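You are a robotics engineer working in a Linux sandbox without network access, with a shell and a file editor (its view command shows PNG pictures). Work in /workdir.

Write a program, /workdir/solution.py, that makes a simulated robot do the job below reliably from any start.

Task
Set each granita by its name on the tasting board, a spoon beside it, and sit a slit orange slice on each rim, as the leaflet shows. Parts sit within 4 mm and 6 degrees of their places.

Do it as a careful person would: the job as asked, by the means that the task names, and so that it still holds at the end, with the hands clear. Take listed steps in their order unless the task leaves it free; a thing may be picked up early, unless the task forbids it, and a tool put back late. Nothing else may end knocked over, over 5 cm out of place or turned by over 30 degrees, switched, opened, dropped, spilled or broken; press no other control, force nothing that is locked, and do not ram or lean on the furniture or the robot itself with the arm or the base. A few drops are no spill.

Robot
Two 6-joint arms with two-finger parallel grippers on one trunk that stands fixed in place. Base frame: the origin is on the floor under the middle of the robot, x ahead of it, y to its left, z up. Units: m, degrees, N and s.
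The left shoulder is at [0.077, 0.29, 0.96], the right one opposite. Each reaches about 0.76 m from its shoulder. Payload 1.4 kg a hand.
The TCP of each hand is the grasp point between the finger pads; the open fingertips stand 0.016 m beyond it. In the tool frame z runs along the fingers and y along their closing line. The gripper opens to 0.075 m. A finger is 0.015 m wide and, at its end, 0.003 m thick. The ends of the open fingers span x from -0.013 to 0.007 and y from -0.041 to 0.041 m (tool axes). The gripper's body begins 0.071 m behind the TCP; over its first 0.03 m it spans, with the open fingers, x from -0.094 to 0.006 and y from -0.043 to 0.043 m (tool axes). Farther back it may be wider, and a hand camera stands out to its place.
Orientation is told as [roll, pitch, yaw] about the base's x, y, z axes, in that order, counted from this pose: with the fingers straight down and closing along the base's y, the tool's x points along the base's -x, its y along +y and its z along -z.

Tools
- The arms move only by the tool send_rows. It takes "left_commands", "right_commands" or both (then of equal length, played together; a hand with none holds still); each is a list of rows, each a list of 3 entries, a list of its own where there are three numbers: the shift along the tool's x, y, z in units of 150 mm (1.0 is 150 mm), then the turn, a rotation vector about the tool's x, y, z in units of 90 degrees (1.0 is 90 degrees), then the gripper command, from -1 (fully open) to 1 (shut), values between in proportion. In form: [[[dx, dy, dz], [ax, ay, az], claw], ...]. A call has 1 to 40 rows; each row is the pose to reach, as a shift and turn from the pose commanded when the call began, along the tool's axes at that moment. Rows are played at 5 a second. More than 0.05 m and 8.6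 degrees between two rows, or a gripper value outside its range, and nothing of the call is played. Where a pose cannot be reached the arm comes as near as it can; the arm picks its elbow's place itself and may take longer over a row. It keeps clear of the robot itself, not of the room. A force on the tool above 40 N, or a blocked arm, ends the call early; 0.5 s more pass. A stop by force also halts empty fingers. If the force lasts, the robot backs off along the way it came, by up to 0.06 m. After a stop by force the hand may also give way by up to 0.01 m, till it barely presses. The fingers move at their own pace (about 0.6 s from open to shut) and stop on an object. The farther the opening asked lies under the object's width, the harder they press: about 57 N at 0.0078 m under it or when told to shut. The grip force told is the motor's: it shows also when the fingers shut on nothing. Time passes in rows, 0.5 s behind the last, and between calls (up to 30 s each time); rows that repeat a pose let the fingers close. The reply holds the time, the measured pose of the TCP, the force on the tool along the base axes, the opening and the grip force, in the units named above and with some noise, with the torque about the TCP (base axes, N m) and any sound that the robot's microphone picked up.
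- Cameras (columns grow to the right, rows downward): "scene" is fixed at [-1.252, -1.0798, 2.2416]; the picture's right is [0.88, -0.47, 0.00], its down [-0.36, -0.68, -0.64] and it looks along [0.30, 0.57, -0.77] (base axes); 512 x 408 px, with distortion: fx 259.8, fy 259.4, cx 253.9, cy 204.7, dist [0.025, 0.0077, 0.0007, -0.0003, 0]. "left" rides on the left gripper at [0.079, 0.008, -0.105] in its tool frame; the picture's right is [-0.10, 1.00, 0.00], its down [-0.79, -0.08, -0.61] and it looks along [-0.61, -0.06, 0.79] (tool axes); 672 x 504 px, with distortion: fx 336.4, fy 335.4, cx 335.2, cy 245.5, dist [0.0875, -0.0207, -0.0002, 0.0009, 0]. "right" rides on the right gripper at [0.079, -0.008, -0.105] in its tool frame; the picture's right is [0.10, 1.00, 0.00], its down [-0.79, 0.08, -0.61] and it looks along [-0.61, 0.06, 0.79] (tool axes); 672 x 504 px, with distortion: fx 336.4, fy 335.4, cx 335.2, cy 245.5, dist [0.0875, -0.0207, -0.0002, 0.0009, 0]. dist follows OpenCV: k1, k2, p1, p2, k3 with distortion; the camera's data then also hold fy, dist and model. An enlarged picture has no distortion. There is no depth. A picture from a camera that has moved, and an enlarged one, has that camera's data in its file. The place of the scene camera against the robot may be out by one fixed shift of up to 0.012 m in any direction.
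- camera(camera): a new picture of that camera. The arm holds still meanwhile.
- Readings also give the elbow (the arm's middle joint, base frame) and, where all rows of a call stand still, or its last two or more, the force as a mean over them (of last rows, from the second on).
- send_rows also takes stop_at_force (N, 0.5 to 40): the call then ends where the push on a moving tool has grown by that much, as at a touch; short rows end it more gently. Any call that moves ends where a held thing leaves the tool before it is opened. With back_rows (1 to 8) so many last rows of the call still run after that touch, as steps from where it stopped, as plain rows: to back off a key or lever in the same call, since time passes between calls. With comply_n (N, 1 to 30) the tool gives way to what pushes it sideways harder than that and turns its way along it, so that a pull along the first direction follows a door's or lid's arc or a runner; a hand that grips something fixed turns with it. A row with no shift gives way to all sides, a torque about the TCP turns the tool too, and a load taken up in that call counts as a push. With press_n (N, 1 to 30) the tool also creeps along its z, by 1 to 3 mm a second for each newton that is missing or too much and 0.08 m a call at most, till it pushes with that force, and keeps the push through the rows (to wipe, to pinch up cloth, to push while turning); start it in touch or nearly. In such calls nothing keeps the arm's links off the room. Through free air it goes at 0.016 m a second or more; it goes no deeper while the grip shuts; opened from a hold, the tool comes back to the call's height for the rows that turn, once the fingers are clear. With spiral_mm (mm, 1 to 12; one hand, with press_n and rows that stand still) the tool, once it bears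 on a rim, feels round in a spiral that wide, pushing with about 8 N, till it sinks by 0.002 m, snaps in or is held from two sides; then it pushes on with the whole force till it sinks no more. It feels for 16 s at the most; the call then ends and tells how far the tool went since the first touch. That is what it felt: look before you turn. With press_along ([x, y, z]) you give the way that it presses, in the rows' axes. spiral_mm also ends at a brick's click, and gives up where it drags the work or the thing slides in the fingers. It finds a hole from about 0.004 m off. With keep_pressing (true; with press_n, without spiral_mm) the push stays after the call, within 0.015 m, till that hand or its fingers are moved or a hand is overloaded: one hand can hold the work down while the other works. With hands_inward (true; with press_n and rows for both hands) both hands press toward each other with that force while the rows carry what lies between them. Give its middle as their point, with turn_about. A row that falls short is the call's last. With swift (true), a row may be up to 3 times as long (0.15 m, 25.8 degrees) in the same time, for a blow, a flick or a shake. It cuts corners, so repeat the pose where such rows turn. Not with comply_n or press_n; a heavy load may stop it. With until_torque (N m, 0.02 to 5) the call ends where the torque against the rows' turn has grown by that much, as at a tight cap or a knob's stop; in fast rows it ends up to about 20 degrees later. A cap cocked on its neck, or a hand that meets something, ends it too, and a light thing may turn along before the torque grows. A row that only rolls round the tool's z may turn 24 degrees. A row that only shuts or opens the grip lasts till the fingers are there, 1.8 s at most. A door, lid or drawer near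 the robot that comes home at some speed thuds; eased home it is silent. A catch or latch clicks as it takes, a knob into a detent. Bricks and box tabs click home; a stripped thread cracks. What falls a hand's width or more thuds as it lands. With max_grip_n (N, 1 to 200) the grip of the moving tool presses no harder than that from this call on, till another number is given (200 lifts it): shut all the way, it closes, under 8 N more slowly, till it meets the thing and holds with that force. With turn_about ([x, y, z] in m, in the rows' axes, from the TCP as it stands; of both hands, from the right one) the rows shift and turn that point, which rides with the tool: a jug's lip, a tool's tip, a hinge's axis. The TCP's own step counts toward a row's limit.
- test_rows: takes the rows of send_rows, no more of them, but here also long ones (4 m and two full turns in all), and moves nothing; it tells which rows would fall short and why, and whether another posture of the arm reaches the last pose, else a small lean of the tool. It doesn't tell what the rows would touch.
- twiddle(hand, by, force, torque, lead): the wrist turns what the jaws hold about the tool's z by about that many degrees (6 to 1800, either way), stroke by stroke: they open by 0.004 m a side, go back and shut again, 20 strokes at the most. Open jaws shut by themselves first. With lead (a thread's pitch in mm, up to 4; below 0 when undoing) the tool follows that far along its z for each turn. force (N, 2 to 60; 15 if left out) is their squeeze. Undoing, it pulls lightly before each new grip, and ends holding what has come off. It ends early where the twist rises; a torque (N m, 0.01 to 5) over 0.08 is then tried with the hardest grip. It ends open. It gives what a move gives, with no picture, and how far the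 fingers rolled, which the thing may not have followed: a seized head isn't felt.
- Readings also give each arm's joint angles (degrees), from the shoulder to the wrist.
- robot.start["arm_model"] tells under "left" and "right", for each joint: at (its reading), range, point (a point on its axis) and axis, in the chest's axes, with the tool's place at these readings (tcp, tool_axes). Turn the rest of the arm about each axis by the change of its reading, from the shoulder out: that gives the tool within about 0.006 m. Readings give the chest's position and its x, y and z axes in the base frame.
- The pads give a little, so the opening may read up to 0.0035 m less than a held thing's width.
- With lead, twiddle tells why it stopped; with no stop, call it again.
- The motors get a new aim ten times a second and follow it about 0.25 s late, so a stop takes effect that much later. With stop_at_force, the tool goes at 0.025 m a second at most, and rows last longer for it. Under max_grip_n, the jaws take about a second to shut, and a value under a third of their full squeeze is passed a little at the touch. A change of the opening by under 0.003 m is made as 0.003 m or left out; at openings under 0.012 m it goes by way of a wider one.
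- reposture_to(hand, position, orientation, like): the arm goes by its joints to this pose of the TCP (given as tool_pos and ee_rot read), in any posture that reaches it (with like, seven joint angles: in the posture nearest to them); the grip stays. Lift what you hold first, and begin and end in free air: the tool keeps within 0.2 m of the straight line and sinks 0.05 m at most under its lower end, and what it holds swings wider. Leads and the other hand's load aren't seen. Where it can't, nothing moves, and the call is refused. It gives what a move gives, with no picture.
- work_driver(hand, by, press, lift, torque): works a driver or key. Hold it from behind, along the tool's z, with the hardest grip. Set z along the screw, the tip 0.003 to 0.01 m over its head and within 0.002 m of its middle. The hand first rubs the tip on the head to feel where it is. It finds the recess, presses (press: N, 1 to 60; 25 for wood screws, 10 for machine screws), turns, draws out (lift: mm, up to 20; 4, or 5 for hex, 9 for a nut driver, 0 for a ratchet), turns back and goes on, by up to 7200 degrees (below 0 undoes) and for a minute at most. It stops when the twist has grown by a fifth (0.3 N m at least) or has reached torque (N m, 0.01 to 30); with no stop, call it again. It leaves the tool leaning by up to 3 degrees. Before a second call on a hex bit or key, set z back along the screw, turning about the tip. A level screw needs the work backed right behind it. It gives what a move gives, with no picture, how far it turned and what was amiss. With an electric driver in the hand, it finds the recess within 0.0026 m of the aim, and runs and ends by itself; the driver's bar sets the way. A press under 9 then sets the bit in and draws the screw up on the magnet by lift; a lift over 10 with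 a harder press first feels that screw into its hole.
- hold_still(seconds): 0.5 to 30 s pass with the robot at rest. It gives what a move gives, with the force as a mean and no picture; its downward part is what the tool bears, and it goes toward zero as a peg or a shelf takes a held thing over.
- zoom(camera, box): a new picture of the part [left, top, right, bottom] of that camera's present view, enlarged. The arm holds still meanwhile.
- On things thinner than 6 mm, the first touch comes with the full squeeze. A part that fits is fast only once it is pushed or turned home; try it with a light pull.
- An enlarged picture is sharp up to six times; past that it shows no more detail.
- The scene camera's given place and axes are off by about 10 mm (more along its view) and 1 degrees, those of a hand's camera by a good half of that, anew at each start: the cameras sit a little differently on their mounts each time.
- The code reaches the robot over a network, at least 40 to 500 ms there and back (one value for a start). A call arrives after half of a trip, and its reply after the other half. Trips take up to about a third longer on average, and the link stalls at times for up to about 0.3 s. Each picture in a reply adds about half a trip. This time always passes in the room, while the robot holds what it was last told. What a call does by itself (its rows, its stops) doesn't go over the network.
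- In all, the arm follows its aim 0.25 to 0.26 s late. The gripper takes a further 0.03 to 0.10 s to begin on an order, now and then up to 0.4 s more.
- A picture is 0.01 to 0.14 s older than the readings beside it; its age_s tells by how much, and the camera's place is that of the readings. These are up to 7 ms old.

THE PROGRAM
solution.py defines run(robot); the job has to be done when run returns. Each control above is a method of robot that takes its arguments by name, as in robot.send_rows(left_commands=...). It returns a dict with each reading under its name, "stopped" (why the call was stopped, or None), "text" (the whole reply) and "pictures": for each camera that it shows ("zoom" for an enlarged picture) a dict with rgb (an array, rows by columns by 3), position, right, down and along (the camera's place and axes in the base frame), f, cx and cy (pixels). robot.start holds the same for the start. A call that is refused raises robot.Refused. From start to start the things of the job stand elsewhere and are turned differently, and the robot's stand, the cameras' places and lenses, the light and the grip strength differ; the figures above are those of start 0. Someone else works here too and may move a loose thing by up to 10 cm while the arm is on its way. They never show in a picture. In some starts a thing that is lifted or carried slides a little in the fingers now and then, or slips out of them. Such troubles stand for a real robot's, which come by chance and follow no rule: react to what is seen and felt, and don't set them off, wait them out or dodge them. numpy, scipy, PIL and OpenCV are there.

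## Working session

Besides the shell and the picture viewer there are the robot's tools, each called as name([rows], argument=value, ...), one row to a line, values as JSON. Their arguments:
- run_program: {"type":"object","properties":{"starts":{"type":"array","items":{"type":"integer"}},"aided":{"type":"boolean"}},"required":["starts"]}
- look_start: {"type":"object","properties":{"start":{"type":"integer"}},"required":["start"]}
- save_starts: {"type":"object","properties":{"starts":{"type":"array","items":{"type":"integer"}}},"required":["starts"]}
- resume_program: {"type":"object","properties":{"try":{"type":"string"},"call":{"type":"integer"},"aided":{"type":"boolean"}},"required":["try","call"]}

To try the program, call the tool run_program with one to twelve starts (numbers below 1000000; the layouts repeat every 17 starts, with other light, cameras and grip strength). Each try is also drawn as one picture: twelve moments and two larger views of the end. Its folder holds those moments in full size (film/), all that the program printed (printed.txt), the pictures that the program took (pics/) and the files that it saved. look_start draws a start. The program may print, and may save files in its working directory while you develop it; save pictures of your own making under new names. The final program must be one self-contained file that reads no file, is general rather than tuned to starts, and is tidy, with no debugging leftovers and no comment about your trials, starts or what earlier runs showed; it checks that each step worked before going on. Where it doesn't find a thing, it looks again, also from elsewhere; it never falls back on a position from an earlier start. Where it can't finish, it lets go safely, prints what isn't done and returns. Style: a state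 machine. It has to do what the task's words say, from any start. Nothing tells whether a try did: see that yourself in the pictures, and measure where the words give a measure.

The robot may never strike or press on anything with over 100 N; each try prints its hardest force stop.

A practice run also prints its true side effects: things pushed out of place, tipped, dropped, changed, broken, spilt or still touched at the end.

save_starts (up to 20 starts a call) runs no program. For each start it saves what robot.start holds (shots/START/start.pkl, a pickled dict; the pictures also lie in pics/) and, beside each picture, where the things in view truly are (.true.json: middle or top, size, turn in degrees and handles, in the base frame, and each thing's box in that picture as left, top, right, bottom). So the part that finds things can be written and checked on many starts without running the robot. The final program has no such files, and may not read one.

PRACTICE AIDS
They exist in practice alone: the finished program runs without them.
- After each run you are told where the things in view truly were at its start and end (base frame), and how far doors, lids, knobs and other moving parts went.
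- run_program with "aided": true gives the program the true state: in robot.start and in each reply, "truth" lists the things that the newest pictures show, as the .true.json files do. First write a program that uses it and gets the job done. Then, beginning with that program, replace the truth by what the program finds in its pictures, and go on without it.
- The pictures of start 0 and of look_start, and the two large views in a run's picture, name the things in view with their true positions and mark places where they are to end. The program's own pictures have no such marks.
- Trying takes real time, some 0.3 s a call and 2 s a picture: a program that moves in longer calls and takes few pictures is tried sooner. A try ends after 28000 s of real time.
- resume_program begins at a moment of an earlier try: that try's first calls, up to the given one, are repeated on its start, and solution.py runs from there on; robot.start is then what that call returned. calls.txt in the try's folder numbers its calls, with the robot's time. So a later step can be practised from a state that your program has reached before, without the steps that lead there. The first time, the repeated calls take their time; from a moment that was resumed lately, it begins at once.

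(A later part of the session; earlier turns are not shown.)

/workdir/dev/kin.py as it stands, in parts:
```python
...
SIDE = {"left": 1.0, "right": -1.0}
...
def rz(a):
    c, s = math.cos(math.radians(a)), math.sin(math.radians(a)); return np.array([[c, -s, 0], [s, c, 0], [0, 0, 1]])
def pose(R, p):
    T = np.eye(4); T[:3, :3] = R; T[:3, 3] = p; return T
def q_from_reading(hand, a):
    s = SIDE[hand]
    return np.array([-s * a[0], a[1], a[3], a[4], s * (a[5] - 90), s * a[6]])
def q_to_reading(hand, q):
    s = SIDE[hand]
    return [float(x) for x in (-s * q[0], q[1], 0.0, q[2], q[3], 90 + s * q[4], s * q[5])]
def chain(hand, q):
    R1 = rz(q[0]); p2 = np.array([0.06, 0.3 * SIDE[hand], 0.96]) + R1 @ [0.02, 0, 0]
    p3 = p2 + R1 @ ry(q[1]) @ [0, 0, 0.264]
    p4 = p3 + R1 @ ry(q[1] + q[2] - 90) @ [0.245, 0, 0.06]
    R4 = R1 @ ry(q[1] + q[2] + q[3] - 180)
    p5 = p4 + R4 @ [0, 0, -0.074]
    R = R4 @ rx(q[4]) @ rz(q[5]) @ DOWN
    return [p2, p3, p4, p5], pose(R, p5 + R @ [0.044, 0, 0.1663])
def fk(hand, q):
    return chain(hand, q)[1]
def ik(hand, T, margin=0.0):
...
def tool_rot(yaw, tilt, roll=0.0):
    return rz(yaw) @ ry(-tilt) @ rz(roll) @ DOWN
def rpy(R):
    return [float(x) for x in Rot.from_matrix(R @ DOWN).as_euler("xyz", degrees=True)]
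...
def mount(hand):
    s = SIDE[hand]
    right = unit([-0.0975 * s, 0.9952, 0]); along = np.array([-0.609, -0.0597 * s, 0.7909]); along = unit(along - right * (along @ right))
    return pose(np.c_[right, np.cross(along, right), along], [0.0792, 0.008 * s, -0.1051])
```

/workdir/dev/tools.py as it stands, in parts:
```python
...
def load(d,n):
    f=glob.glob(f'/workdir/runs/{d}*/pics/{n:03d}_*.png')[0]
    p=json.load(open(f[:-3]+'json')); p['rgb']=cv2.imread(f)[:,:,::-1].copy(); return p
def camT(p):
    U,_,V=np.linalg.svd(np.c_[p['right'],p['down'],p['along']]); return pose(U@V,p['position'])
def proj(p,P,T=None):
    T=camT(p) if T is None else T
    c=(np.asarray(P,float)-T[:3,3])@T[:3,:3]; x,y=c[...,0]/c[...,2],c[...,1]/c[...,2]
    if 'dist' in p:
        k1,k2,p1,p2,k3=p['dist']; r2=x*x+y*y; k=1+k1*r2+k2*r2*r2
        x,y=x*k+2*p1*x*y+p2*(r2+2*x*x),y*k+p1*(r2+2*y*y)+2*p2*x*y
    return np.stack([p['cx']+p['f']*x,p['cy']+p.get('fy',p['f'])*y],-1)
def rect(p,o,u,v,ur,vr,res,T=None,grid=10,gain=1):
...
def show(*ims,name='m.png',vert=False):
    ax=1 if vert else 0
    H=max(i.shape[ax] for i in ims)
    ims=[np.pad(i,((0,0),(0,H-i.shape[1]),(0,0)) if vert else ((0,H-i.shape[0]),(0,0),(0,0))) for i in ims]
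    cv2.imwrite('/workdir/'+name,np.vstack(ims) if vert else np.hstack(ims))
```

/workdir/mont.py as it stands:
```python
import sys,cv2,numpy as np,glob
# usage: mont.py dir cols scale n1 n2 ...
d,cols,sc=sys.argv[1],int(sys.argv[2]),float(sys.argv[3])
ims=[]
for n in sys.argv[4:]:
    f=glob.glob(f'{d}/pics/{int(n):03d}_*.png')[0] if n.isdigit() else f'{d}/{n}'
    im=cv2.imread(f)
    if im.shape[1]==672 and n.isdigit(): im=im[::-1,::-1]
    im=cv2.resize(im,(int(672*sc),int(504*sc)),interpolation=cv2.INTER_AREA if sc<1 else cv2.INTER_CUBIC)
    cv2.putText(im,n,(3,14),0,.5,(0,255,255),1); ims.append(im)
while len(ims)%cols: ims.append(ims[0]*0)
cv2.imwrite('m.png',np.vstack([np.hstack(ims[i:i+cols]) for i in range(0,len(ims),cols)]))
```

run_program(starts=[0,7,14], aided=true)

```text
start 0: the program ran to its end; ended at 110 s after 120 calls; force stops 0; side effects: none; picture: runs/005_start0/film.png
truly, at the start (base frame, m): tasting board middle [0.637, -0.107, 0.759], turned -90.0 degrees; tasting spoon middle [0.468, -0.172, 0.768], turned 174.0 degrees; passion fruit granita middle [0.484, -0.437, 0.803], turned -123.0 degrees; slit orange slice middle [0.486, 0.105, 0.781], turned 74.0 degrees; tasting spoon middle [0.464, -0.212, 0.768], turned 174.0 degrees; raspberry granita middle [0.629, 0.365, 0.803], turned 86.0 degrees; slit orange slice middle [0.477, 0.07, 0.781], turned 74.0 degrees; tasting spoon middle [0.46, -0.251, 0.768], turned 174.0 degrees; mint granita middle [0.725, -0.45, 0.803], turned -148.0 degrees; slit orange slice middle [0.467, 0.036, 0.781], turned 74.0 degrees; tasting spoon middle [0.456, -0.291, 0.768], turned 174.0 degrees; coffee granita middle [0.602, 0.201, 0.803], turned -167.0 degrees; slit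 orange slice middle [0.457, 0.001, 0.781], turned 74.0 degrees; garnish rail middle [0.472, 0.054, 0.767], turned -106.0 degrees; spoon rest middle [0.462, -0.231, 0.757], turned -96.0 degrees; orange slice middle [0.47, -0.732, 0.767], turned -90.0 degrees
truly, at the end (base frame, m): tasting board middle [0.637, -0.107, 0.759], turned -90.0 degrees; tasting spoon middle [0.468, -0.172, 0.768], turned 174.0 degrees; passion fruit granita middle [0.484, -0.437, 0.803], turned -123.0 degrees; slit orange slice middle [0.486, 0.105, 0.781], turned 74.0 degrees; tasting spoon middle [0.464, -0.212, 0.768], turned 174.0 degrees; raspberry granita middle [0.629, 0.365, 0.803], turned 86.0 degrees; slit orange slice middle [0.477, 0.07, 0.781], turned 74.0 degrees; tasting spoon middle [0.46, -0.251, 0.768], turned 174.0 degrees; mint granita middle [0.725, -0.45, 0.803], turned -148.0 degrees; slit orange slice middle [0.467, 0.036, 0.781], turned 74.0 degrees; tasting spoon middle [0.456, -0.291, 0.768], turned 174.0 degrees; coffee granita middle [0.602, 0.201, 0.803], turned -167.0 degrees; slit orange slice middle [0.457, 0.001, 0.781], turned 74.0 degrees; label middle [0.53, 0.575, 0.826], turned -90.0 degrees; spoon rest middle [0.462, -0.231, 0.757], turned -96.0 degrees; label feeder middle [0.557, 0.575, 0.787], turned -90.0 degrees

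start 7: the program ran to its end; ended at 114 s after 112 calls; force stops 0; side effects: none; picture: runs/005_start7/film.png
truly, at the start (base frame, m): tasting board middle [0.645, -0.056, 0.759], turned -90.0 degrees; tasting spoon middle [0.487, -0.043, 0.754], turned 174.0 degrees; passion fruit granita middle [0.523, -0.365, 0.803], turned -101.0 degrees; slit orange slice middle [0.446, 0.134, 0.781], turned 115.0 degrees; tasting spoon middle [0.475, -0.159, 0.768], turned 164.0 degrees; raspberry granita middle [0.759, 0.31, 0.803], turned 14.0 degrees; slit orange slice middle [0.462, 0.101, 0.781], turned 115.0 degrees; tasting spoon middle [0.464, -0.197, 0.768], turned 164.0 degrees; mint granita middle [0.767, -0.402, 0.803], turned -146.0 degrees; slit orange slice middle [0.477, 0.069, 0.781], turned 115.0 degrees; tasting spoon middle [0.453, -0.236, 0.768], turned 164.0 degrees; coffee granita middle [0.589, 0.284, 0.803], turned 133.0 degrees; slit orange slice middle [0.492, 0.036, 0.781], turned 115.0 degrees; spoon rest middle [0.469, -0.178, 0.757], turned -106.0 degrees; garnish rail middle [0.468, 0.087, 0.767], turned -65.0 degrees
truly, at the end (base frame, m): tasting board middle [0.645, -0.056, 0.759], turned -90.0 degrees; tasting spoon middle [0.487, -0.043, 0.754], turned 174.0 degrees; passion fruit granita middle [0.523, -0.365, 0.803], turned -101.0 degrees; slit orange slice middle [0.446, 0.134, 0.781], turned 115.0 degrees; tasting spoon middle [0.475, -0.159, 0.768], turned 164.0 degrees; raspberry granita middle [0.759, 0.31, 0.803], turned 14.0 degrees; slit orange slice middle [0.462, 0.101, 0.781], turned 115.0 degrees; tasting spoon middle [0.464, -0.197, 0.768], turned 164.0 degrees; mint granita middle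 [0.767, -0.402, 0.803], turned -146.0 degrees; slit orange slice middle [0.477, 0.069, 0.781], turned 115.0 degrees; tasting spoon middle [0.453, -0.236, 0.768], turned 164.0 degrees; coffee granita middle [0.589, 0.284, 0.803], turned 133.0 degrees; slit orange slice middle [0.492, 0.036, 0.781], turned 115.0 degrees; spoon rest middle [0.469, -0.178, 0.757], turned -106.0 degrees; label feeder middle [0.557, 0.575, 0.787], turned -90.0 degrees

start 14: the program ran to its end; ended at 104 s after 112 calls; force stops 0; side effects: none; picture: runs/005_start14/film.png
truly, at the start (base frame, m): tasting board middle [0.64, -0.145, 0.759], turned -87.0 degrees; tasting spoon middle [0.454, -0.121, 0.768], turned -178.0 degrees; passion fruit granita middle [0.477, -0.418, 0.803], turned -81.0 degrees; slit orange slice middle [0.508, 0.056, 0.781], turned 83.0 degrees; tasting spoon middle [0.455, -0.161, 0.768], turned -178.0 degrees; raspberry granita middle [0.689, 0.309, 0.803], turned -9.0 degrees; slit orange slice middle [0.503, 0.02, 0.781], turned 83.0 degrees; tasting spoon middle [0.457, -0.201, 0.768], turned -178.0 degrees; mint granita middle [0.756, -0.535, 0.803], turned -167.0 degrees; slit orange slice middle [0.499, -0.016, 0.781], turned 83.0 degrees; tasting spoon middle [0.459, -0.241, 0.768], turned -178.0 degrees; coffee granita middle [0.491, 0.21, 0.803], turned 98.0 degrees; slit orange slice middle [0.494, -0.051, 0.781], turned 83.0 degrees; spoon rest middle [0.456, -0.181, 0.757], turned -88.0 degrees; garnish rail middle [0.501, 0.004, 0.767], turned -97.0 degrees
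truly, at the end (base frame, m): tasting board middle [0.64, -0.145, 0.759], turned -87.0 degrees; tasting spoon middle [0.454, -0.121, 0.768], turned -178.0 degrees; passion fruit granita middle [0.477, -0.418, 0.803], turned -81.0 degrees; slit orange slice middle [0.508, 0.056, 0.781], turned 83.0 degrees; tasting spoon middle [0.455, -0.161, 0.768], turned -178.0 degrees; raspberry granita middle [0.689, 0.309, 0.803], turned -9.0 degrees; slit orange slice middle [0.503, 0.02, 0.781], turned 83.0 degrees; tasting spoon middle [0.457, -0.201, 0.768], turned -178.0 degrees; mint granita middle [0.756, -0.535, 0.803], turned -167.0 degrees; slit orange slice middle [0.499, -0.016, 0.781], turned 83.0 degrees; tasting spoon middle [0.459, -0.241, 0.768], turned -178.0 degrees; coffee granita middle [0.491, 0.21, 0.803], turned 98.0 degrees; slit orange slice middle [0.494, -0.051, 0.781], turned 83.0 degrees; label middle [0.531, 0.525, 0.826], turned -90.0 degrees; label feeder middle [0.557, 0.525, 0.787], turned -90.0 degrees; spoon rest middle [0.456, -0.181, 0.757], turned -88.0 degrees
```

```bash
cd /workdir; ls runs; df -h . | tail -1; ls runs/005*/pics | grep png | tr '\n' ' '
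```

```text
002_start1
003_start0
004_start0
005_start0
005_start14
005_start7
/dev/vda        252G  1.6G   80G   2% /
000_left.png 000_right.png 000_scene.png 005_left.png 009_left.png 012_left.png 013_zoom.png 014_zoom.png 018_left.png 019_zoom.png 020_zoom.png 023_left.png 027_left.png 030_left.png 034_left.png 037_left.png 041_left.png 044_left.png 048_left.png 051_left.png 055_left.png 058_left.png 062_left.png 065_left.png 069_left.png 074_right.png 077_right.png 081_right.png 082_zoom.png 083_zoom.png 086_right.png 087_zoom.png 088_zoom.png 092_right.png 095_right.png 099_right.png 102_right.png 106_right.png 109_right.png 113_right.png 116_right.png 120_right.png 123_right.png 127_right.png 130_right.png 134_right.png 137_right.png 000_left.png 000_right.png 000_scene.png 006_left.png 009_left.png 013_left.png 016_left.png 020_left.png 023_left.png 027_left.png 030_left.png 034_left.png 037_left.png 041_left.png 044_left.png 047_left.png 051_left.png 055_left.png 058_left.png 062_left.png 065_left.png 070_right.png 073_right.png 077_right.png 081_right.png 084_right.png 088_right.png 091_right.png 095_right.png 098_right.png 102_right.png 105_right.png 109_right.png 112_right.png 116_right.png 119_right.png 123_right.png 126_right.png 130_right.png 000_left.png 000_right.png 000_scene.png 006_left.png 009_left.png 013_left.png 016_left.png 020_left.png 023_left.png 027_left.png 030_left.png 034_left.png 037_left.png 041_left.png 044_left.png 048_left.png 051_left.png 055_left.png 058_left.png 062_left.png 065_left.png 070_right.png 073_right.png 077_right.png 080_right.png 084_right.png 088_right.png 091_right.png 095_right.png 098_right.png 102_right.png 105_right.png 109_right.png 112_right.png 116_right.png 119_right.png 123_right.png 126_right.png 130_right.png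 
```

```bash
cd /workdir; python3 mont.py runs/005_start0 4 0.65 5 9 77 74 12 13 14 19 20 82 83 87
```

```text
(no output)
```

View /workdir/m.png

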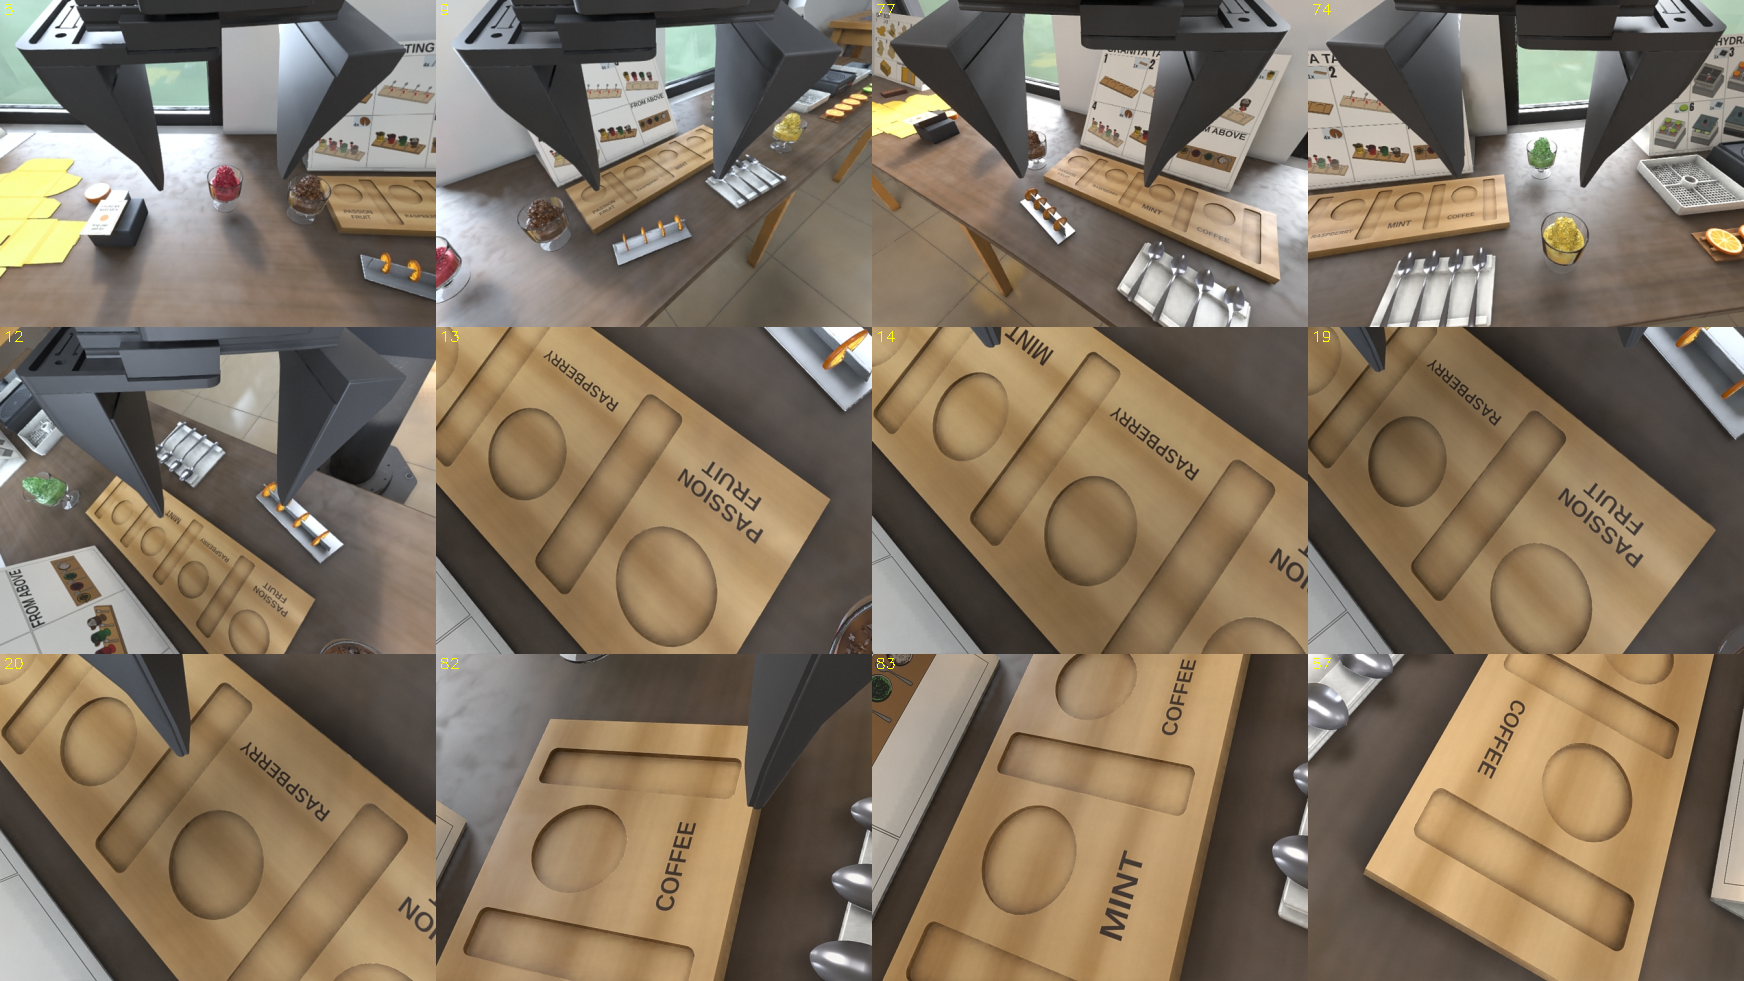

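```bash
cd /workdir; cat > t.py <<'E'
exec(open('dev/tools.py').read())
ims=[]
for n in (12,81,86):
    p=load('005_start0',n)
    ims.append(rect(p,[.637,-.107,.768],[0,-1,0],[1,0,0],(-300,300),(-100,100),.5,grid=20))
show(*ims,vert=True)
E
python3 t.py
```

```text
(no output)
```

View /workdir/m.png

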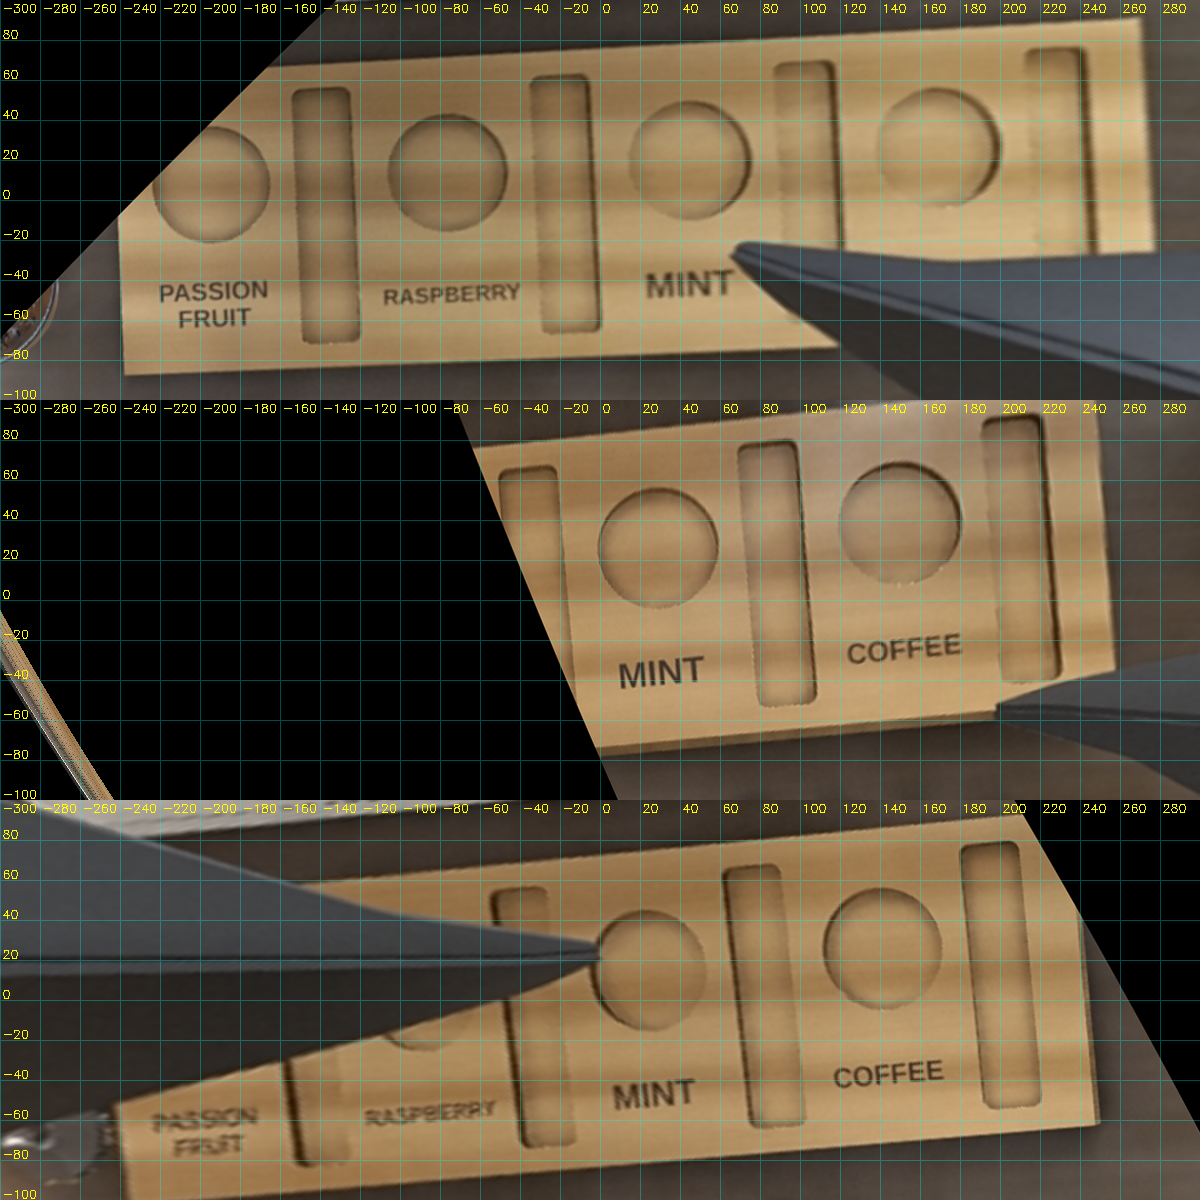

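```bash
cd /workdir; cat > dev/ba.py <<'E'
exec(open('/workdir/dev/tools.py').read())
from scipy.optimize import least_squares
from scipy import ndimage as ndi
import scipy.sparse as sp
def twist(v): return pose(Rot.from_rotvec(v[3:6]).as_matrix(),v[:3])
def board_pts(g,step=4.):
    pitch,cx,cy,cr,sx,sw,sl,sy=g; P=[];N=[];K=[]
    def seg(a,b,n,k,m):
        t=(np.arange(m)+.5)/m
        for u in t: P.append(np.array(a)*(1-u)+np.array(b)*u);N.append(n);K.append(k)
    for s in(1,-1):
        seg((-243,75*s),(243,75*s),(0,s),0,100);seg((245*s,-73),(245*s,73),(s,0),0,36)
    for k in range(4):
        for a in np.arange(40)*np.pi/20:
            n=np.array([np.cos(a),np.sin(a)]);P.append(np.array([cx+k*pitch,cy])+cr*n);N.append(-n);K.append(1)
        x=sx+k*pitch
        for s in(1,-1):
            seg((x+s*sw,-55),(x+s*sw,55),(-s,0),1,22);seg((x-9,sy+s*sl),(x+9,sy+s*sl),(0,-s),1,5)
    P=np.array(P)/1000;N=np.array(N,float)
    return np.c_[P,np.zeros(len(P))],np.c_[N,np.zeros(len(N))],np.array(K)
def app(T,P): return P@T[:3,:3].T+T[:3,3]
def samp(im,uv): return ndi.map_coordinates(im,[uv[...,1],uv[...,0]],order=1,mode='nearest')
def geom(p,T,B,P,N):
    uv=proj(p,app(B,P),T);t=proj(p,app(B,P+1e-4*np.cross(N,[0,0,1])),T)-uv;t/=np.linalg.norm(t,axis=1)[:,None]
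    n=np.c_[-t[:,1],t[:,0]];n*=np.sign(((proj(p,app(B,P+1e-4*N),T)-uv)*n).sum(1))[:,None]
    c=(app(B,P)-T[:3,3])@T[:3,:3]
    ok=(np.hypot(c[:,0],c[:,1])<1.3*c[:,2])&(uv[:,0]>4)&(uv[:,0]<667)&(uv[:,1]>4)&(uv[:,1]<499)
    ok&=samp(p['free'],uv)>.9
    return uv,t,n,ok
def edges(p,T,B,P,N,R):
    uv,t,n,ok=geom(p,T,B,P,N); s=np.arange(-R-1,R+1.01,.5)
    pr=np.mean([samp(p['L'],uv[:,None]+s[None,:,None]*n[:,None]+k*t[:,None]) for k in(-1,0,1)],0)
    d=pr[:,:-2]-pr[:,2:]; s=s[1:-1]; i=np.argmax((d*np.exp(-.5*(s/R)**2))[:,1:-1],1)+1; r=np.arange(len(i))
    a,b,c=d[r,i-1],d[r,i],d[r,i+1]; off=s[i]+.5*np.clip(.5*(a-c)/np.minimum(a-2*b+c,-1e-6),-1,1)
    return uv+off[:,None]*n,n,ok&(b>.03)
def prep(D):
    for h in SIDE:
        S=np.array([d['p']['rgb'] for d in D if d['hand']==h]).astype(np.float32)
        m=(np.percentile(S[...,0]-S[...,2],85,axis=0)>12); m=ndi.binary_erosion(ndi.binary_closing(m,iterations=3,border_value=1),iterations=5,border_value=1); m[:190]=1
        for d in D:
            if d['hand']==h: d['p']['free']=m.astype(np.float32); d['p']['L']=np.log(cv2.GaussianBlur(d['p']['rgb'][...,0].astype(np.float32),(0,0),.6)+10)
G=np.array([116,-198,20,29,-143,14,62,0.])
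def board_pose(p,B):
    P,N,K=board_pts(G);T0=camT(p)
    L=cv2.GaussianBlur(p['L'],(0,0),1.5);gx=cv2.Sobel(L,-1,1,0)/8;gy=cv2.Sobel(L,-1,0,1)/8;best=(-1,)
    for a in range(-8,9):
      for dx in np.arange(-.036,.037,.003):
        B2=B@pose(rz(a),[dx,0,0]);uv,t,n,ok=geom(p,T0,B2,P[::2],N[::2]);dy=np.arange(-.06,.06,.003)
        uv=proj(p,app(B2,P[::2][ok])[None]+dy[:,None,None]*B2[:3,1],T0)
        sc=np.clip(-(samp(gx,uv)*n[ok,0]+samp(gy,uv)*n[ok,1]),-.01,.04).sum(1);j=sc.argmax()
        if sc[j]>best[0]: best=(sc[j],B2@pose(np.eye(3),[0,dy[j],0]))
    T=B@np.linalg.inv(best[1])@T0
    for R in(7,5,4,3,2,2):
        m,n,ok=edges(p,T,B,P,N,R);W=app(B,P[ok])
        s=least_squares(lambda v:np.r_[((proj(p,W,T@twist(v))-m[ok])*n[ok]).sum(1),v*100],np.zeros(6),loss='cauchy',f_scale=R/5,x_scale=.01);T=T@twist(s.x)
    return T,(m,n,ok),np.median(np.abs(s.fun))
if __name__=='__main__':
  for st,(bx,by,yaw) in {0:(.637,-.107,-90),7:(.645,-.056,-90),14:(.64,-.145,-87)}.items():
    D=pickle.load(open(f'/workdir/runs/005_start{st}/log.pkl','rb'));prep(D);B=pose(rz(yaw),[bx,by,.768])
    for d in D:
        d['T'],d['e'],res=board_pose(d['p'],B);h=d['hand'];Mi=np.linalg.inv(mount(h))
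        Tr=camT(d['p'])@Mi;E=np.linalg.inv(Tr)@d['T']@Mi;d['q']=ik(h,Tr,-20)
        if st==0: print(h[0],d['q'].round(),(E[:3,3]*1000).round(1),Rot.from_matrix(E[:3,:3]).as_rotvec(degrees=True).round(1),d['e'][2].sum(),round(res,2))
    pickle.dump((D,B),open(f'/workdir/dev/cal{st}.pkl','wb'))
E
time python3 dev/ba.py
```

```text
l [10. 14. 69. 83. -0.  0.] [-3.   2.6  8.6] [-0.2  0.9  2.9] 254 0.22
l [-30.  14.  69.  83.  -1.   0.] [  1.3  44.8 -58.9] [2.4 5.9 2.7] 327 0.14
l [ -31.   39.   50.   68.    4. -100.] [ 38.  -20.1  10.1] [-1.3 -2.4  2.9] 293 0.47
l [-38.  46.  59.  53.  16. -93.] [1.5 5.3 7.6] [0.5 0.6 3.6] 452 0.28
l [-46.  48.  57.  45.  16. -93.] [ 40.5 -15.5  -1.5] [-0.1 -4.4  3.2] 222 0.64
l [-46.  57.  38.  57.  18. -77.] [28.7  0.9  5.2] [ 2.5 -0.3  3.5] 209 0.12
l [-35.  57.  37.  60.  20.  27.] [2.4 4.7 7.5] [-0.7  0.8  3.6] 456 0.21
l [-31.  27.  78.  40.  -3.  20.] [ 1.3 17.1 -3.6] [1.9 2.1 3.5] 440 0.83
l [-37.  32.  62.  58.  14.   4.] [ 9.7 23.8  5.1] [ 2.9 -0.5  3.6] 438 0.93
l [-44.  50.  34.  70.  20.  48.] [-3.8 23.6 -8.9] [2.8 2.6 4.2] 447 0.65
l [-44.  41.  72.  29.  15.   1.] [5.6 4.5 7.4] [-0.7  1.3  3.8] 444 0.18
l [-45.  23.  98.  25.  28.  15.] [ 8.3 24.6  4. ] [2.6 0.  4.4] 417 0.55
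l [-54.  52.  41.  57.  30.  66.] [2.  9.  6.8] [-0.8  0.5  3.8] 538 0.28
l [-38.  42.  73.  39.  33.  70.] [0.5 7.4 9. ] [-0.8  0.4  3.7] 312 0.21
l [-15.  26.  95.  21. -28.  80.] [-3.7  6.4  7.6] [-1.3  0.4  2.6] 395 0.32
l [-35.  33.  72.  43.  12.  54.] [2.4 5.7 6.7] [-0.7  0.9  3.5] 491 0.24
l [-24.  38.  63.  52.   7.  93.] [-1.4  5.9  8.4] [-0.4 -0.2  3.2] 212 0.14
l [-45.  38.  68.  43.  24. 104.] [1.7 6.3 5.2] [-1.   0.5  3.8] 345 0.19
r [-10.  14.  69.  83.  -0.   1.] [ 3.7 -0.9  5.4] [-1.   1.1  5.2] 471 0.3
r [30. 15. 68. 83.  0.  0.] [2.  0.1 5.7] [-0.6  1.3  5.3] 591 0.22
r [ 11.  35.  59.  65.  -1. -82.] [-0.1 -2.2  7.1] [1.2 0.  5.2] 344 0.36
r [  1.  34.  59.  69.   5. 112.] [ 0.6  0.  10.2] [-2.6 -1.   5.3] 442 0.17
r [ 15.  57.  36.  69.  -5. -90.] [ 31.4  -3.1 -19.8] [ 1.1 -0.3  5.2] 177 0.09
r [  1.  21.  88.  45.   7. -98.] [-0.3 -3.8  9. ] [ 0.7 -0.8  5.2] 292 0.27
r [ 7. 38. 48. 74. -2. 17.] [ 4.2 -1.7  5.8] [-1.3  1.3  5.5] 614 0.25
r [ 22.  21.  86.  49. -24. -16.] [ 4.5 -2.2  7.7] [-0.5  1.5  4.4] 491 0.29
r [-1. 49. 34. 79. 13. 17.] [ 4.5 -2.7  4.8] [-0.9  1.2  5.9] 606 0.3
r [ 20.  39.  74.  40. -15.  -2.] [ 6.  -0.8  8.6] [-0.9  1.6  4.5] 506 0.34
r [  4.   4. 118.  20.   9.   9.] [6.2 0.5 6.2] [-0.6  1.2  5.4] 567 0.29
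r [-12.   6. 119.  16.  26.   9.] [ 5.  -0.7  5.1] [-0.6  0.8  5.8] 569 0.27
r [  4.  10. 113.  17.   1.  -8.] [ 5.6 -1.   6.1] [-0.7  1.2  5. ] 470 0.26
r [  8.   9. 120.   9.  -5.  -4.] [ 6.9 -3.   9.4] [-0.8  1.1  5.2] 448 0.3
r [24. 20. 86. 41. -1. 13.] [ 5.3 -1.9  7.3] [-0.8  1.4  5.1] 461 0.28
r [ 21.  55.  39.  69. -26. -73.] [ 2.7 -4.1  9.1] [0.5 0.5 4.3] 313 0.22
r [-10.  25.  93.  35.  15. -77.] [ 1.5 -1.8  5.8] [ 1.3 -0.3  5.8] 222 0.33
r [ 24.  48.  33.  82. -11.  69.] [ 3.8 -5.8 11.9] [-3.7 -0.4  4.7] 473 0.4
real	1m4.392s
user	1m3.111s
sys	0m1.045s
```

```bash
cd /workdir; cat > dev/ba2.py <<'E'
__name__='x'
exec(open('/workdir/dev/ba.py').read())
def grav(h,q):
    def U(q):
        (p2,p3,p4,p5),T=chain(h,q); return 1.24*(p2[2]+p3[2])/2+.85*(p3[2]+p4[2])/2+.46*(p4[2]*.3+p5[2]*.7)+.36*(T@[-.044,0,-.165,1])[2]+.6*(T@[-.044,0,-.09,1])[2]
    return np.array([-(U(q+e*.01)-U(q))/np.radians(.01)*9.81 for e in np.eye(6)])
def model(d,a):
    q=d['q']+a[:6]+a[12:18]*d['g']+a[18:24]*d['s']
    return fk(d['hand'],q)@mount(d['hand'])@twist(np.r_[a[6:9]/1000,np.radians(a[9:12])])
for st in (0,7,14):
    D,B0=pickle.load(open(f'dev/cal{st}.pkl','rb'))
    for d in D:
        d['g']=grav(d['hand'],d['q']); d['s']=np.clip((ik(d['hand'],d['cmd'])-d['q'])*2,-1,1)
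        E=np.linalg.inv(camT(d['p']))@d['T']; d['dv']=E[:3,3]
    for h in SIDE:
        V=np.array([d['dv'] for d in D if d['hand']==h]); c=V[np.argmax((np.linalg.norm(V[:,None]-V[None],axis=2)<.008).sum(1))]
        for d in D:
            if d['hand']==h: d['use']=np.linalg.norm(d['dv']-c)<.01
    x=np.zeros(48+3+8); g=G
    def unpack(x): return B0@pose(rz(x[50]),[x[48]/1000,x[49]/1000,0]),G+x[51:]
    def arm(d,x): return x[:24] if d['hand']=='left' else x[24:48]
    def res(x,sig):
        B,g=unpack(x);W=app(B,board_pts(g)[0]);out=[]
        for d in D:
            if d['use']:
                m,n,ok=d['e'];out.append(((proj(d['p'],W[ok],model(d,arm(d,x)))-m[ok])*n[ok]).sum(1))
        return np.r_[np.concatenate(out),x/sig*.3]
    for it,(R,sg,ss) in enumerate([(6,.001,.001),(4,.001,.001),(3,.001,.001),(3,.5,.001),(3,.5,.3),(2,.5,.3)]):
        a=np.r_[[1,1,1,2,2,4],[6]*3,[1]*3,[sg]*6,[ss]*6];sig=np.r_[a,a,.3,.3,.3,[2]*8]
        for k in range(3):
            r=res(x,sig);J=np.array([(res(x+e*1e-3,sig)-r)*1e3 for e in np.eye(len(x))]).T;w=1/(1+(r/.7)**2);w[-len(x):]=30
            x=x-np.linalg.solve(J.T@(J*w[:,None]),J.T@(w*r))
        print(st,it,np.percentile(np.abs(res(x,sig)),[50,80]))
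        B,g=unpack(x);P,N,K=board_pts(g)
        for d in D: d['e']=edges(d['p'],model(d,arm(d,x)),B,P,N,R);d['use']=True
        if it in(2,5): print(x[:24].round(2),x[24:48].round(2),x[48:51].round(2),g.round(2),sep='\n')
    pickle.dump((D,B,x),open(f'dev/calb{st}.pkl','wb'))
E
time python3 dev/ba2.py
```

```text
0 0 [0.7998 1.7119]
0 1 [0.6167 1.5151]
0 2 [0.5554 1.4472]
[-0.23  0.85 -0.1   0.1   0.56 -2.83  2.95  0.33 -1.44  0.53  0.04  0.03  0.   -0.    0.    0.   -0.    0.   -0.   -0.    0.   -0.    0.   -0.  ]
[-0.51  0.66  0.08  0.83  0.69 -4.21 -2.07 -2.98  1.11 -0.34 -0.02  0.48  0.   -0.    0.   -0.    0.   -0.   -0.   -0.    0.   -0.   -0.   -0.  ]
[-0.77 -3.13  0.31]
[ 115.89 -198.11   17.82   28.94 -142.21   14.51   63.12   -0.18]
0 3 [0.5587 1.3001]
0 4 [0.3049 0.6306]
0 5 [0.2989 0.616 ]
[-0.3   0.54 -0.07  0.32  0.5  -2.82  2.17 -0.64 -0.    0.66  0.09  0.12  0.    0.03 -0.12  0.75 -1.41  0.   -0.23 -0.04  0.02 -0.06 -0.21 -0.07]
[-0.46 -0.06 -0.48  1.22  0.5  -4.17 -4.11 -5.47  3.37 -0.31  0.2   0.8   0.    0.04  0.08  0.25  0.19 -0.   -0.24 -0.08 -0.01 -0.   -0.13 -0.06]
[-0.36 -3.39  0.14]
[ 115.93 -197.82   17.68   28.96 -141.9    14.5    63.12   -0.29]
7 0 [0.9311 1.9122]
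7 1 [1.1889 3.4027]
7 2 [0.9872 2.4159]
[  0.39   0.27  -0.23   1.63  -2.87   0.28  -3.85 -21.47   2.53  -0.18   0.65   0.73   0.    -0.     0.     0.     0.    -0.     0.    -0.     0.    -0.     0.    -0.  ]
[-0.38  0.85 -0.2   0.66 -0.04 -1.49 -1.46  4.57  2.25 -0.76 -0.15  0.1   0.   -0.    0.    0.   -0.    0.   -0.   -0.    0.   -0.   -0.   -0.  ]
[ 0.36 -1.34 -0.58]
[ 115.65 -195.68   17.36   28.7  -139.66   14.52   62.67   -0.6 ]
7 3 [0.8249 2.0591]
7 4 [0.5047 1.5793]
7 5 [0.493  1.5688]
[  0.4    0.44   0.02   1.37  -2.7    0.06  -1.8  -22.99   3.22  -0.49   0.4    0.4    0.    -0.04   0.04   0.12   0.27   0.     0.07  -0.12  -0.15  -0.07   0.04   0.  ]
[-0.28  1.6  -1.45  1.05 -0.04 -1.68 -0.24  6.58 -0.62 -0.62 -0.31 -0.1   0.   -0.02  0.12 -0.36 -1.82 -0.   -0.23 -0.1  -0.06 -0.05 -0.09 -0.11]
[ 0.54 -1.37 -0.5 ]
[ 115.94 -197.28   17.56   28.89 -141.27   14.49   62.71   -0.48]
14 0 [0.5261 1.1955]
14 1 [0.9557 3.6145]
14 2 [0.7553 2.2419]
[ 0.19  1.05 -2.03  4.74 -0.08 -0.65 -1.02  1.17 -4.67  0.2  -0.08  0.06  0.   -0.   -0.    0.    0.    0.   -0.   -0.    0.   -0.    0.   -0.  ]
[-0.45  0.51 -0.21  0.16  1.41  1.56 -3.4   3.14  1.18 -0.53  0.5   0.51  0.   -0.    0.    0.   -0.    0.   -0.   -0.    0.   -0.   -0.   -0.  ]
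[-0.02 -0.9  -0.47]
[ 114.9  -195.63   17.47   28.79 -140.08   14.37   62.85   -0.35]
14 3 [0.6495 1.8127]
14 4 [0.4206 1.3195]
14 5 [0.4187 1.2808]
[ 0.38  1.5  -0.13  4.62 -0.01 -1.51  1.56  1.18 -1.75  0.11 -0.4  -0.31  0.   -0.03 -0.47  0.83  0.9  -0.   -0.13 -0.05 -0.19 -0.31  0.02 -0.16]
[-0.51 -0.04  0.27  0.22  1.43  1.39 -2.54  5.6  -0.01 -0.2   0.39  0.37  0.    0.04 -0.06  0.16 -0.46  0.   -0.24 -0.04 -0.01 -0.03 -0.12 -0.08]
[ 0.3  -2.04 -0.6 ]
[ 115.64 -196.64   17.51   28.88 -140.79   14.53   62.87   -0.46]
real	0m28.928s
user	0m33.719s
sys	0m0.754s
```

```bash
cd /workdir; cat > dev/e4.py <<'E'
def run(robot):
    h='right'; out=[]; S={}
    def jq(r): return q_from_reading(h, r[h+'_joint angles'])
    def rep(q):
        T=fk(h,q); robot.reposture_to(hand=h, position=[float(x) for x in T[:3, 3]], orientation=rpy(T[:3, :3]), like=q_to_reading(h, q)); S['q']=np.array(q,float)
    def send(qs,tag,pic=False):
        Ti=np.linalg.inv(fk(h,S['q'])); rows=[]
        for q in qs:
            D=Ti@fk(h,q); rows.append([list(map(float,D[:3,3]/.15)),list(map(float,Rot.from_matrix(D[:3,:3]).as_rotvec(degrees=True)/90)),-1])
        r=robot.send_rows(right_commands=rows); S['q']=np.array(qs[-1],float)
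        out.append(dict(tag=tag,qc=S['q'].copy(),q=jq(r),r=r,p=robot.camera(camera=h)['pictures'][h] if pic else None))
    def line(q,n): return [S['q']+(q-S['q'])*k/n for k in range(1,n+1)]
    q0=ik(h,pose(tool_rot(12,40),[.6,-.17,.87])); rep(q0); robot.hold_still(seconds=1)
    seq=[1,.6,.3,0,-.3,-.5,-.7,-.85,-1,-1,-.3,.1,.3,.5,.7,.85,1,1]
    for tag,v in (('14',[1.2,0,0,3,0,0]),('35',[0,0,2,0,2.5,0]),('26',[0,3,0,0,0,2])):
        for a in seq: send(line(q0+a*np.array(v),2),tag,True)
    for v in ([1,0,0,2,0,0],[0,0,1,0,2,2],[0,1,0,0,0,0]):
        v=np.array(v)
        send(line(q0+1.5*v,3),'fine0')
        for k in range(16): send([q0-(2+k*.03)*v],'fine')
    for k in range(3):
        for v in ([20,-20,0,10,20,0],[0,-30,40,-20,-20,50],[-20,-20,10,10,10,-50],[0]*6):
            send(line(q0+v,14),'loop')
    rep(q0+[-20,-20,10,10,10,-50]); send(line(q0,14),'loop')
    for k in range(3): send([q0],'wait')
    pickle.dump(out,open('log.pkl','wb'))
E
cat dev/kin.py dev/expl.py dev/e4.py > solution.py
```

```text
(no output)
```

run_program(starts=[0])

```text
start 0: the program crashed; ended at 97 s after 129 calls; force stops 0; side effects: none; picture: runs/006_start0/film.png
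truly, at the start (base frame, m): tasting board middle [0.637, -0.107, 0.759], turned -90.0 degrees; tasting spoon middle [0.468, -0.172, 0.768], turned 174.0 degrees; passion fruit granita middle [0.484, -0.437, 0.803], turned -123.0 degrees; slit orange slice middle [0.486, 0.105, 0.781], turned 74.0 degrees; tasting spoon middle [0.464, -0.212, 0.768], turned 174.0 degrees; raspberry granita middle [0.629, 0.365, 0.803], turned 86.0 degrees; slit orange slice middle [0.477, 0.07, 0.781], turned 74.0 degrees; tasting spoon middle [0.46, -0.251, 0.768], turned 174.0 degrees; mint granita middle [0.725, -0.45, 0.803], turned -148.0 degrees; slit orange slice middle [0.467, 0.036, 0.781], turned 74.0 degrees; tasting spoon middle [0.456, -0.291, 0.768], turned 174.0 degrees; coffee granita middle [0.602, 0.201, 0.803], turned -167.0 degrees; slit orange slice middle [0.457, 0.001, 0.781], turned 74.0 degrees; garnish rail middle [0.472, 0.054, 0.767], turned -106.0 degrees; spoon rest middle [0.462, -0.231, 0.757], turned -96.0 degrees; orange slice middle [0.47, -0.732, 0.767], turned -90.0 degrees
truly, at the end (base frame, m): tasting board middle [0.637, -0.107, 0.759], turned -90.0 degrees; tasting spoon middle [0.468, -0.172, 0.768], turned 174.0 degrees; passion fruit granita middle [0.484, -0.437, 0.803], turned -123.0 degrees; slit orange slice middle [0.486, 0.105, 0.781], turned 74.0 degrees; tasting spoon middle [0.464, -0.212, 0.768], turned 174.0 degrees; raspberry granita middle [0.629, 0.365, 0.803], turned 86.0 degrees; slit orange slice middle [0.477, 0.07, 0.781], turned 74.0 degrees; tasting spoon middle [0.46, -0.251, 0.768], turned 174.0 degrees; mint granita middle [0.725, -0.45, 0.803], turned -148.0 degrees; slit orange slice middle [0.467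, 0.036, 0.781], turned 74.0 degrees; tasting spoon middle [0.456, -0.291, 0.768], turned 174.0 degrees; coffee granita middle [0.602, 0.201, 0.803], turned -167.0 degrees; slit orange slice middle [0.457, 0.001, 0.781], turned 74.0 degrees; spoon rest middle [0.462, -0.231, 0.757], turned -96.0 degrees; leaflet middle [0.846, -0.06, 0.883], turned -90.0 degrees; garnish rail middle [0.472, 0.054, 0.767], turned -106.0 degrees
Traceback (most recent call last):
  File "solution.py", line 125, in run
    for k in range(16): send([q0-(2+k*.03)*v],'fine')
                        ~~~~^^^^^^^^^^^^^^^^^^^^^^^^^
  File "solution.py", line 115, in send
    r=robot.send_rows(right_commands=rows); S['q']=np.array(qs[-1],float)
Refused: row 1 steps farther than a row can; nothing moved
```

```bash
cd /workdir; cat > t.py <<'E'
exec(open('dev/tools.py').read())
np.set_printoptions(precision=2)
D=pickle.load(open('runs/006_start0/log.pkl','rb'));h='right'
import itertools
q0=D[-1]['qc'];print(q0)
p0=D[0]['p'];g0=cv2.cvtColor(p0['rgb'],7)
m=np.zeros_like(g0);m[10:190,60:600]=1
pts=cv2.goodFeaturesToTrack(g0,200,.02,5,mask=m)
K=np.array([[p0['f'],0,p0['cx']],[0,p0['fy'],p0['cy']],[0,0,1]]);xy=cv2.undistortPoints(pts,K,p0['dist'])[:,0]
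T=camT(p0);d=np.c_[xy,np.ones(len(xy))]@T[:3,:3].T;t=np.minimum((.768-T[2,3])/np.minimum(d[:,2],-1e-3),(.8-T[0,3])/d[:,0]);W=T[:3,3]+d*t[:,None]
for e in D:
    if e['p'] is None: continue
    js=[int(c)-1 for c in e['tag']]
    n,st,_=cv2.calcOpticalFlowPyrLK(g0,cv2.cvtColor(e['p']['rgb'],7),pts,None);ok=st[:,0]>0
    r=(n[:,0]-proj(e['p'],W))[ok].ravel()
    J=np.array([((proj(p0,W,fk(h,e['q']+np.eye(6)[j]*.1)@mount(h))-proj(p0,W,fk(h,e['q'])@mount(h)))[ok]*10).ravel() for j in js]).T
    w=np.ones(len(r))
    for k in range(8): x=np.linalg.lstsq(J*w[:,None],r*w,rcond=None)[0];w=1/np.sqrt(1+((r-J@x)/.3)**2)
    print(e['tag'],'cmd',(e['qc']-q0)[js],'read',(e['q']-q0)[js],'true-read',x)
for e in D:
    if e['p'] is None and e['tag'][0]!='f': print(e['tag'],e['qc']-e['q'])
F=[e for e in D if e['tag']=='fine']
for k,js in enumerate([(0,3),(2,4,5),(1,)]):
    for j in js: print(j+1,np.array([e['q'][j]-q0[j] for e in F[k*16:k*16+16]]))
    print(np.array([e['r']['right_tool_pos'] for e in F[k*16:k*16+16]]).T[1:]*1000)
E
python3 t.py
```

```text
Traceback (most recent call last):
  File "/workdir/t.py", line 3, in <module>
    D=pickle.load(open('runs/006_start0/log.pkl','rb'));h='right'
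                  ~~~~^^^^^^^^^^^^^^^^^^^^^^^^^^^^^^^^
FileNotFoundError: [Errno 2] No such file or directory: 'runs/006_start0/log.pkl'
```

```bash
cd /workdir; sed -i "s/send(\[q0-(2+k\*.03)\*v\],'fine')/send(line(q0-(2+k*.05)*v,1 if k else 4),'fine')/; s/,14),'loop')/,20),'loop')/" dev/e4.py; cat dev/kin.py dev/expl.py dev/e4.py > solution.py; sed -i 's/006_/007_/' t.py
```

```text
(no output)
```

run_program(starts=[0], aided=true)

```text
start 0: the program ran to its end; ended at 192 s after 178 calls; force stops 0; side effects: none; picture: runs/007_start0/film.png
truly, at the start (base frame, m): tasting board middle [0.637, -0.107, 0.759], turned -90.0 degrees; tasting spoon middle [0.468, -0.172, 0.768], turned 174.0 degrees; passion fruit granita middle [0.484, -0.437, 0.803], turned -123.0 degrees; slit orange slice middle [0.486, 0.105, 0.781], turned 74.0 degrees; tasting spoon middle [0.464, -0.212, 0.768], turned 174.0 degrees; raspberry granita middle [0.629, 0.365, 0.803], turned 86.0 degrees; slit orange slice middle [0.477, 0.07, 0.781], turned 74.0 degrees; tasting spoon middle [0.46, -0.251, 0.768], turned 174.0 degrees; mint granita middle [0.725, -0.45, 0.803], turned -148.0 degrees; slit orange slice middle [0.467, 0.036, 0.781], turned 74.0 degrees; tasting spoon middle [0.456, -0.291, 0.768], turned 174.0 degrees; coffee granita middle [0.602, 0.201, 0.803], turned -167.0 degrees; slit orange slice middle [0.457, 0.001, 0.781], turned 74.0 degrees; garnish rail middle [0.472, 0.054, 0.767], turned -106.0 degrees; spoon rest middle [0.462, -0.231, 0.757], turned -96.0 degrees; orange slice middle [0.47, -0.732, 0.767], turned -90.0 degrees
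truly, at the end (base frame, m): tasting board middle [0.637, -0.107, 0.759], turned -90.0 degrees; tasting spoon middle [0.468, -0.172, 0.768], turned 174.0 degrees; passion fruit granita middle [0.484, -0.437, 0.803], turned -123.0 degrees; slit orange slice middle [0.486, 0.105, 0.781], turned 74.0 degrees; tasting spoon middle [0.464, -0.212, 0.768], turned 174.0 degrees; raspberry granita middle [0.629, 0.365, 0.803], turned 86.0 degrees; slit orange slice middle [0.477, 0.07, 0.781], turned 74.0 degrees; tasting spoon middle [0.46, -0.251, 0.768], turned 174.0 degrees; mint granita middle [0.725, -0.45, 0.803], turned -148.0 degrees; slit orange slice middle [0.467, 0.036, 0.781], turned 74.0 degrees; tasting spoon middle [0.456, -0.291, 0.768], turned 174.0 degrees; coffee granita middle [0.602, 0.201, 0.803], turned -167.0 degrees; slit orange slice middle [0.457, 0.001, 0.781], turned 74.0 degrees; spoon rest middle [0.462, -0.231, 0.757], turned -96.0 degrees; leaflet middle [0.846, -0.06, 0.883], turned -90.0 degrees; garnish rail middle [0.472, 0.054, 0.767], turned -106.0 degrees
```

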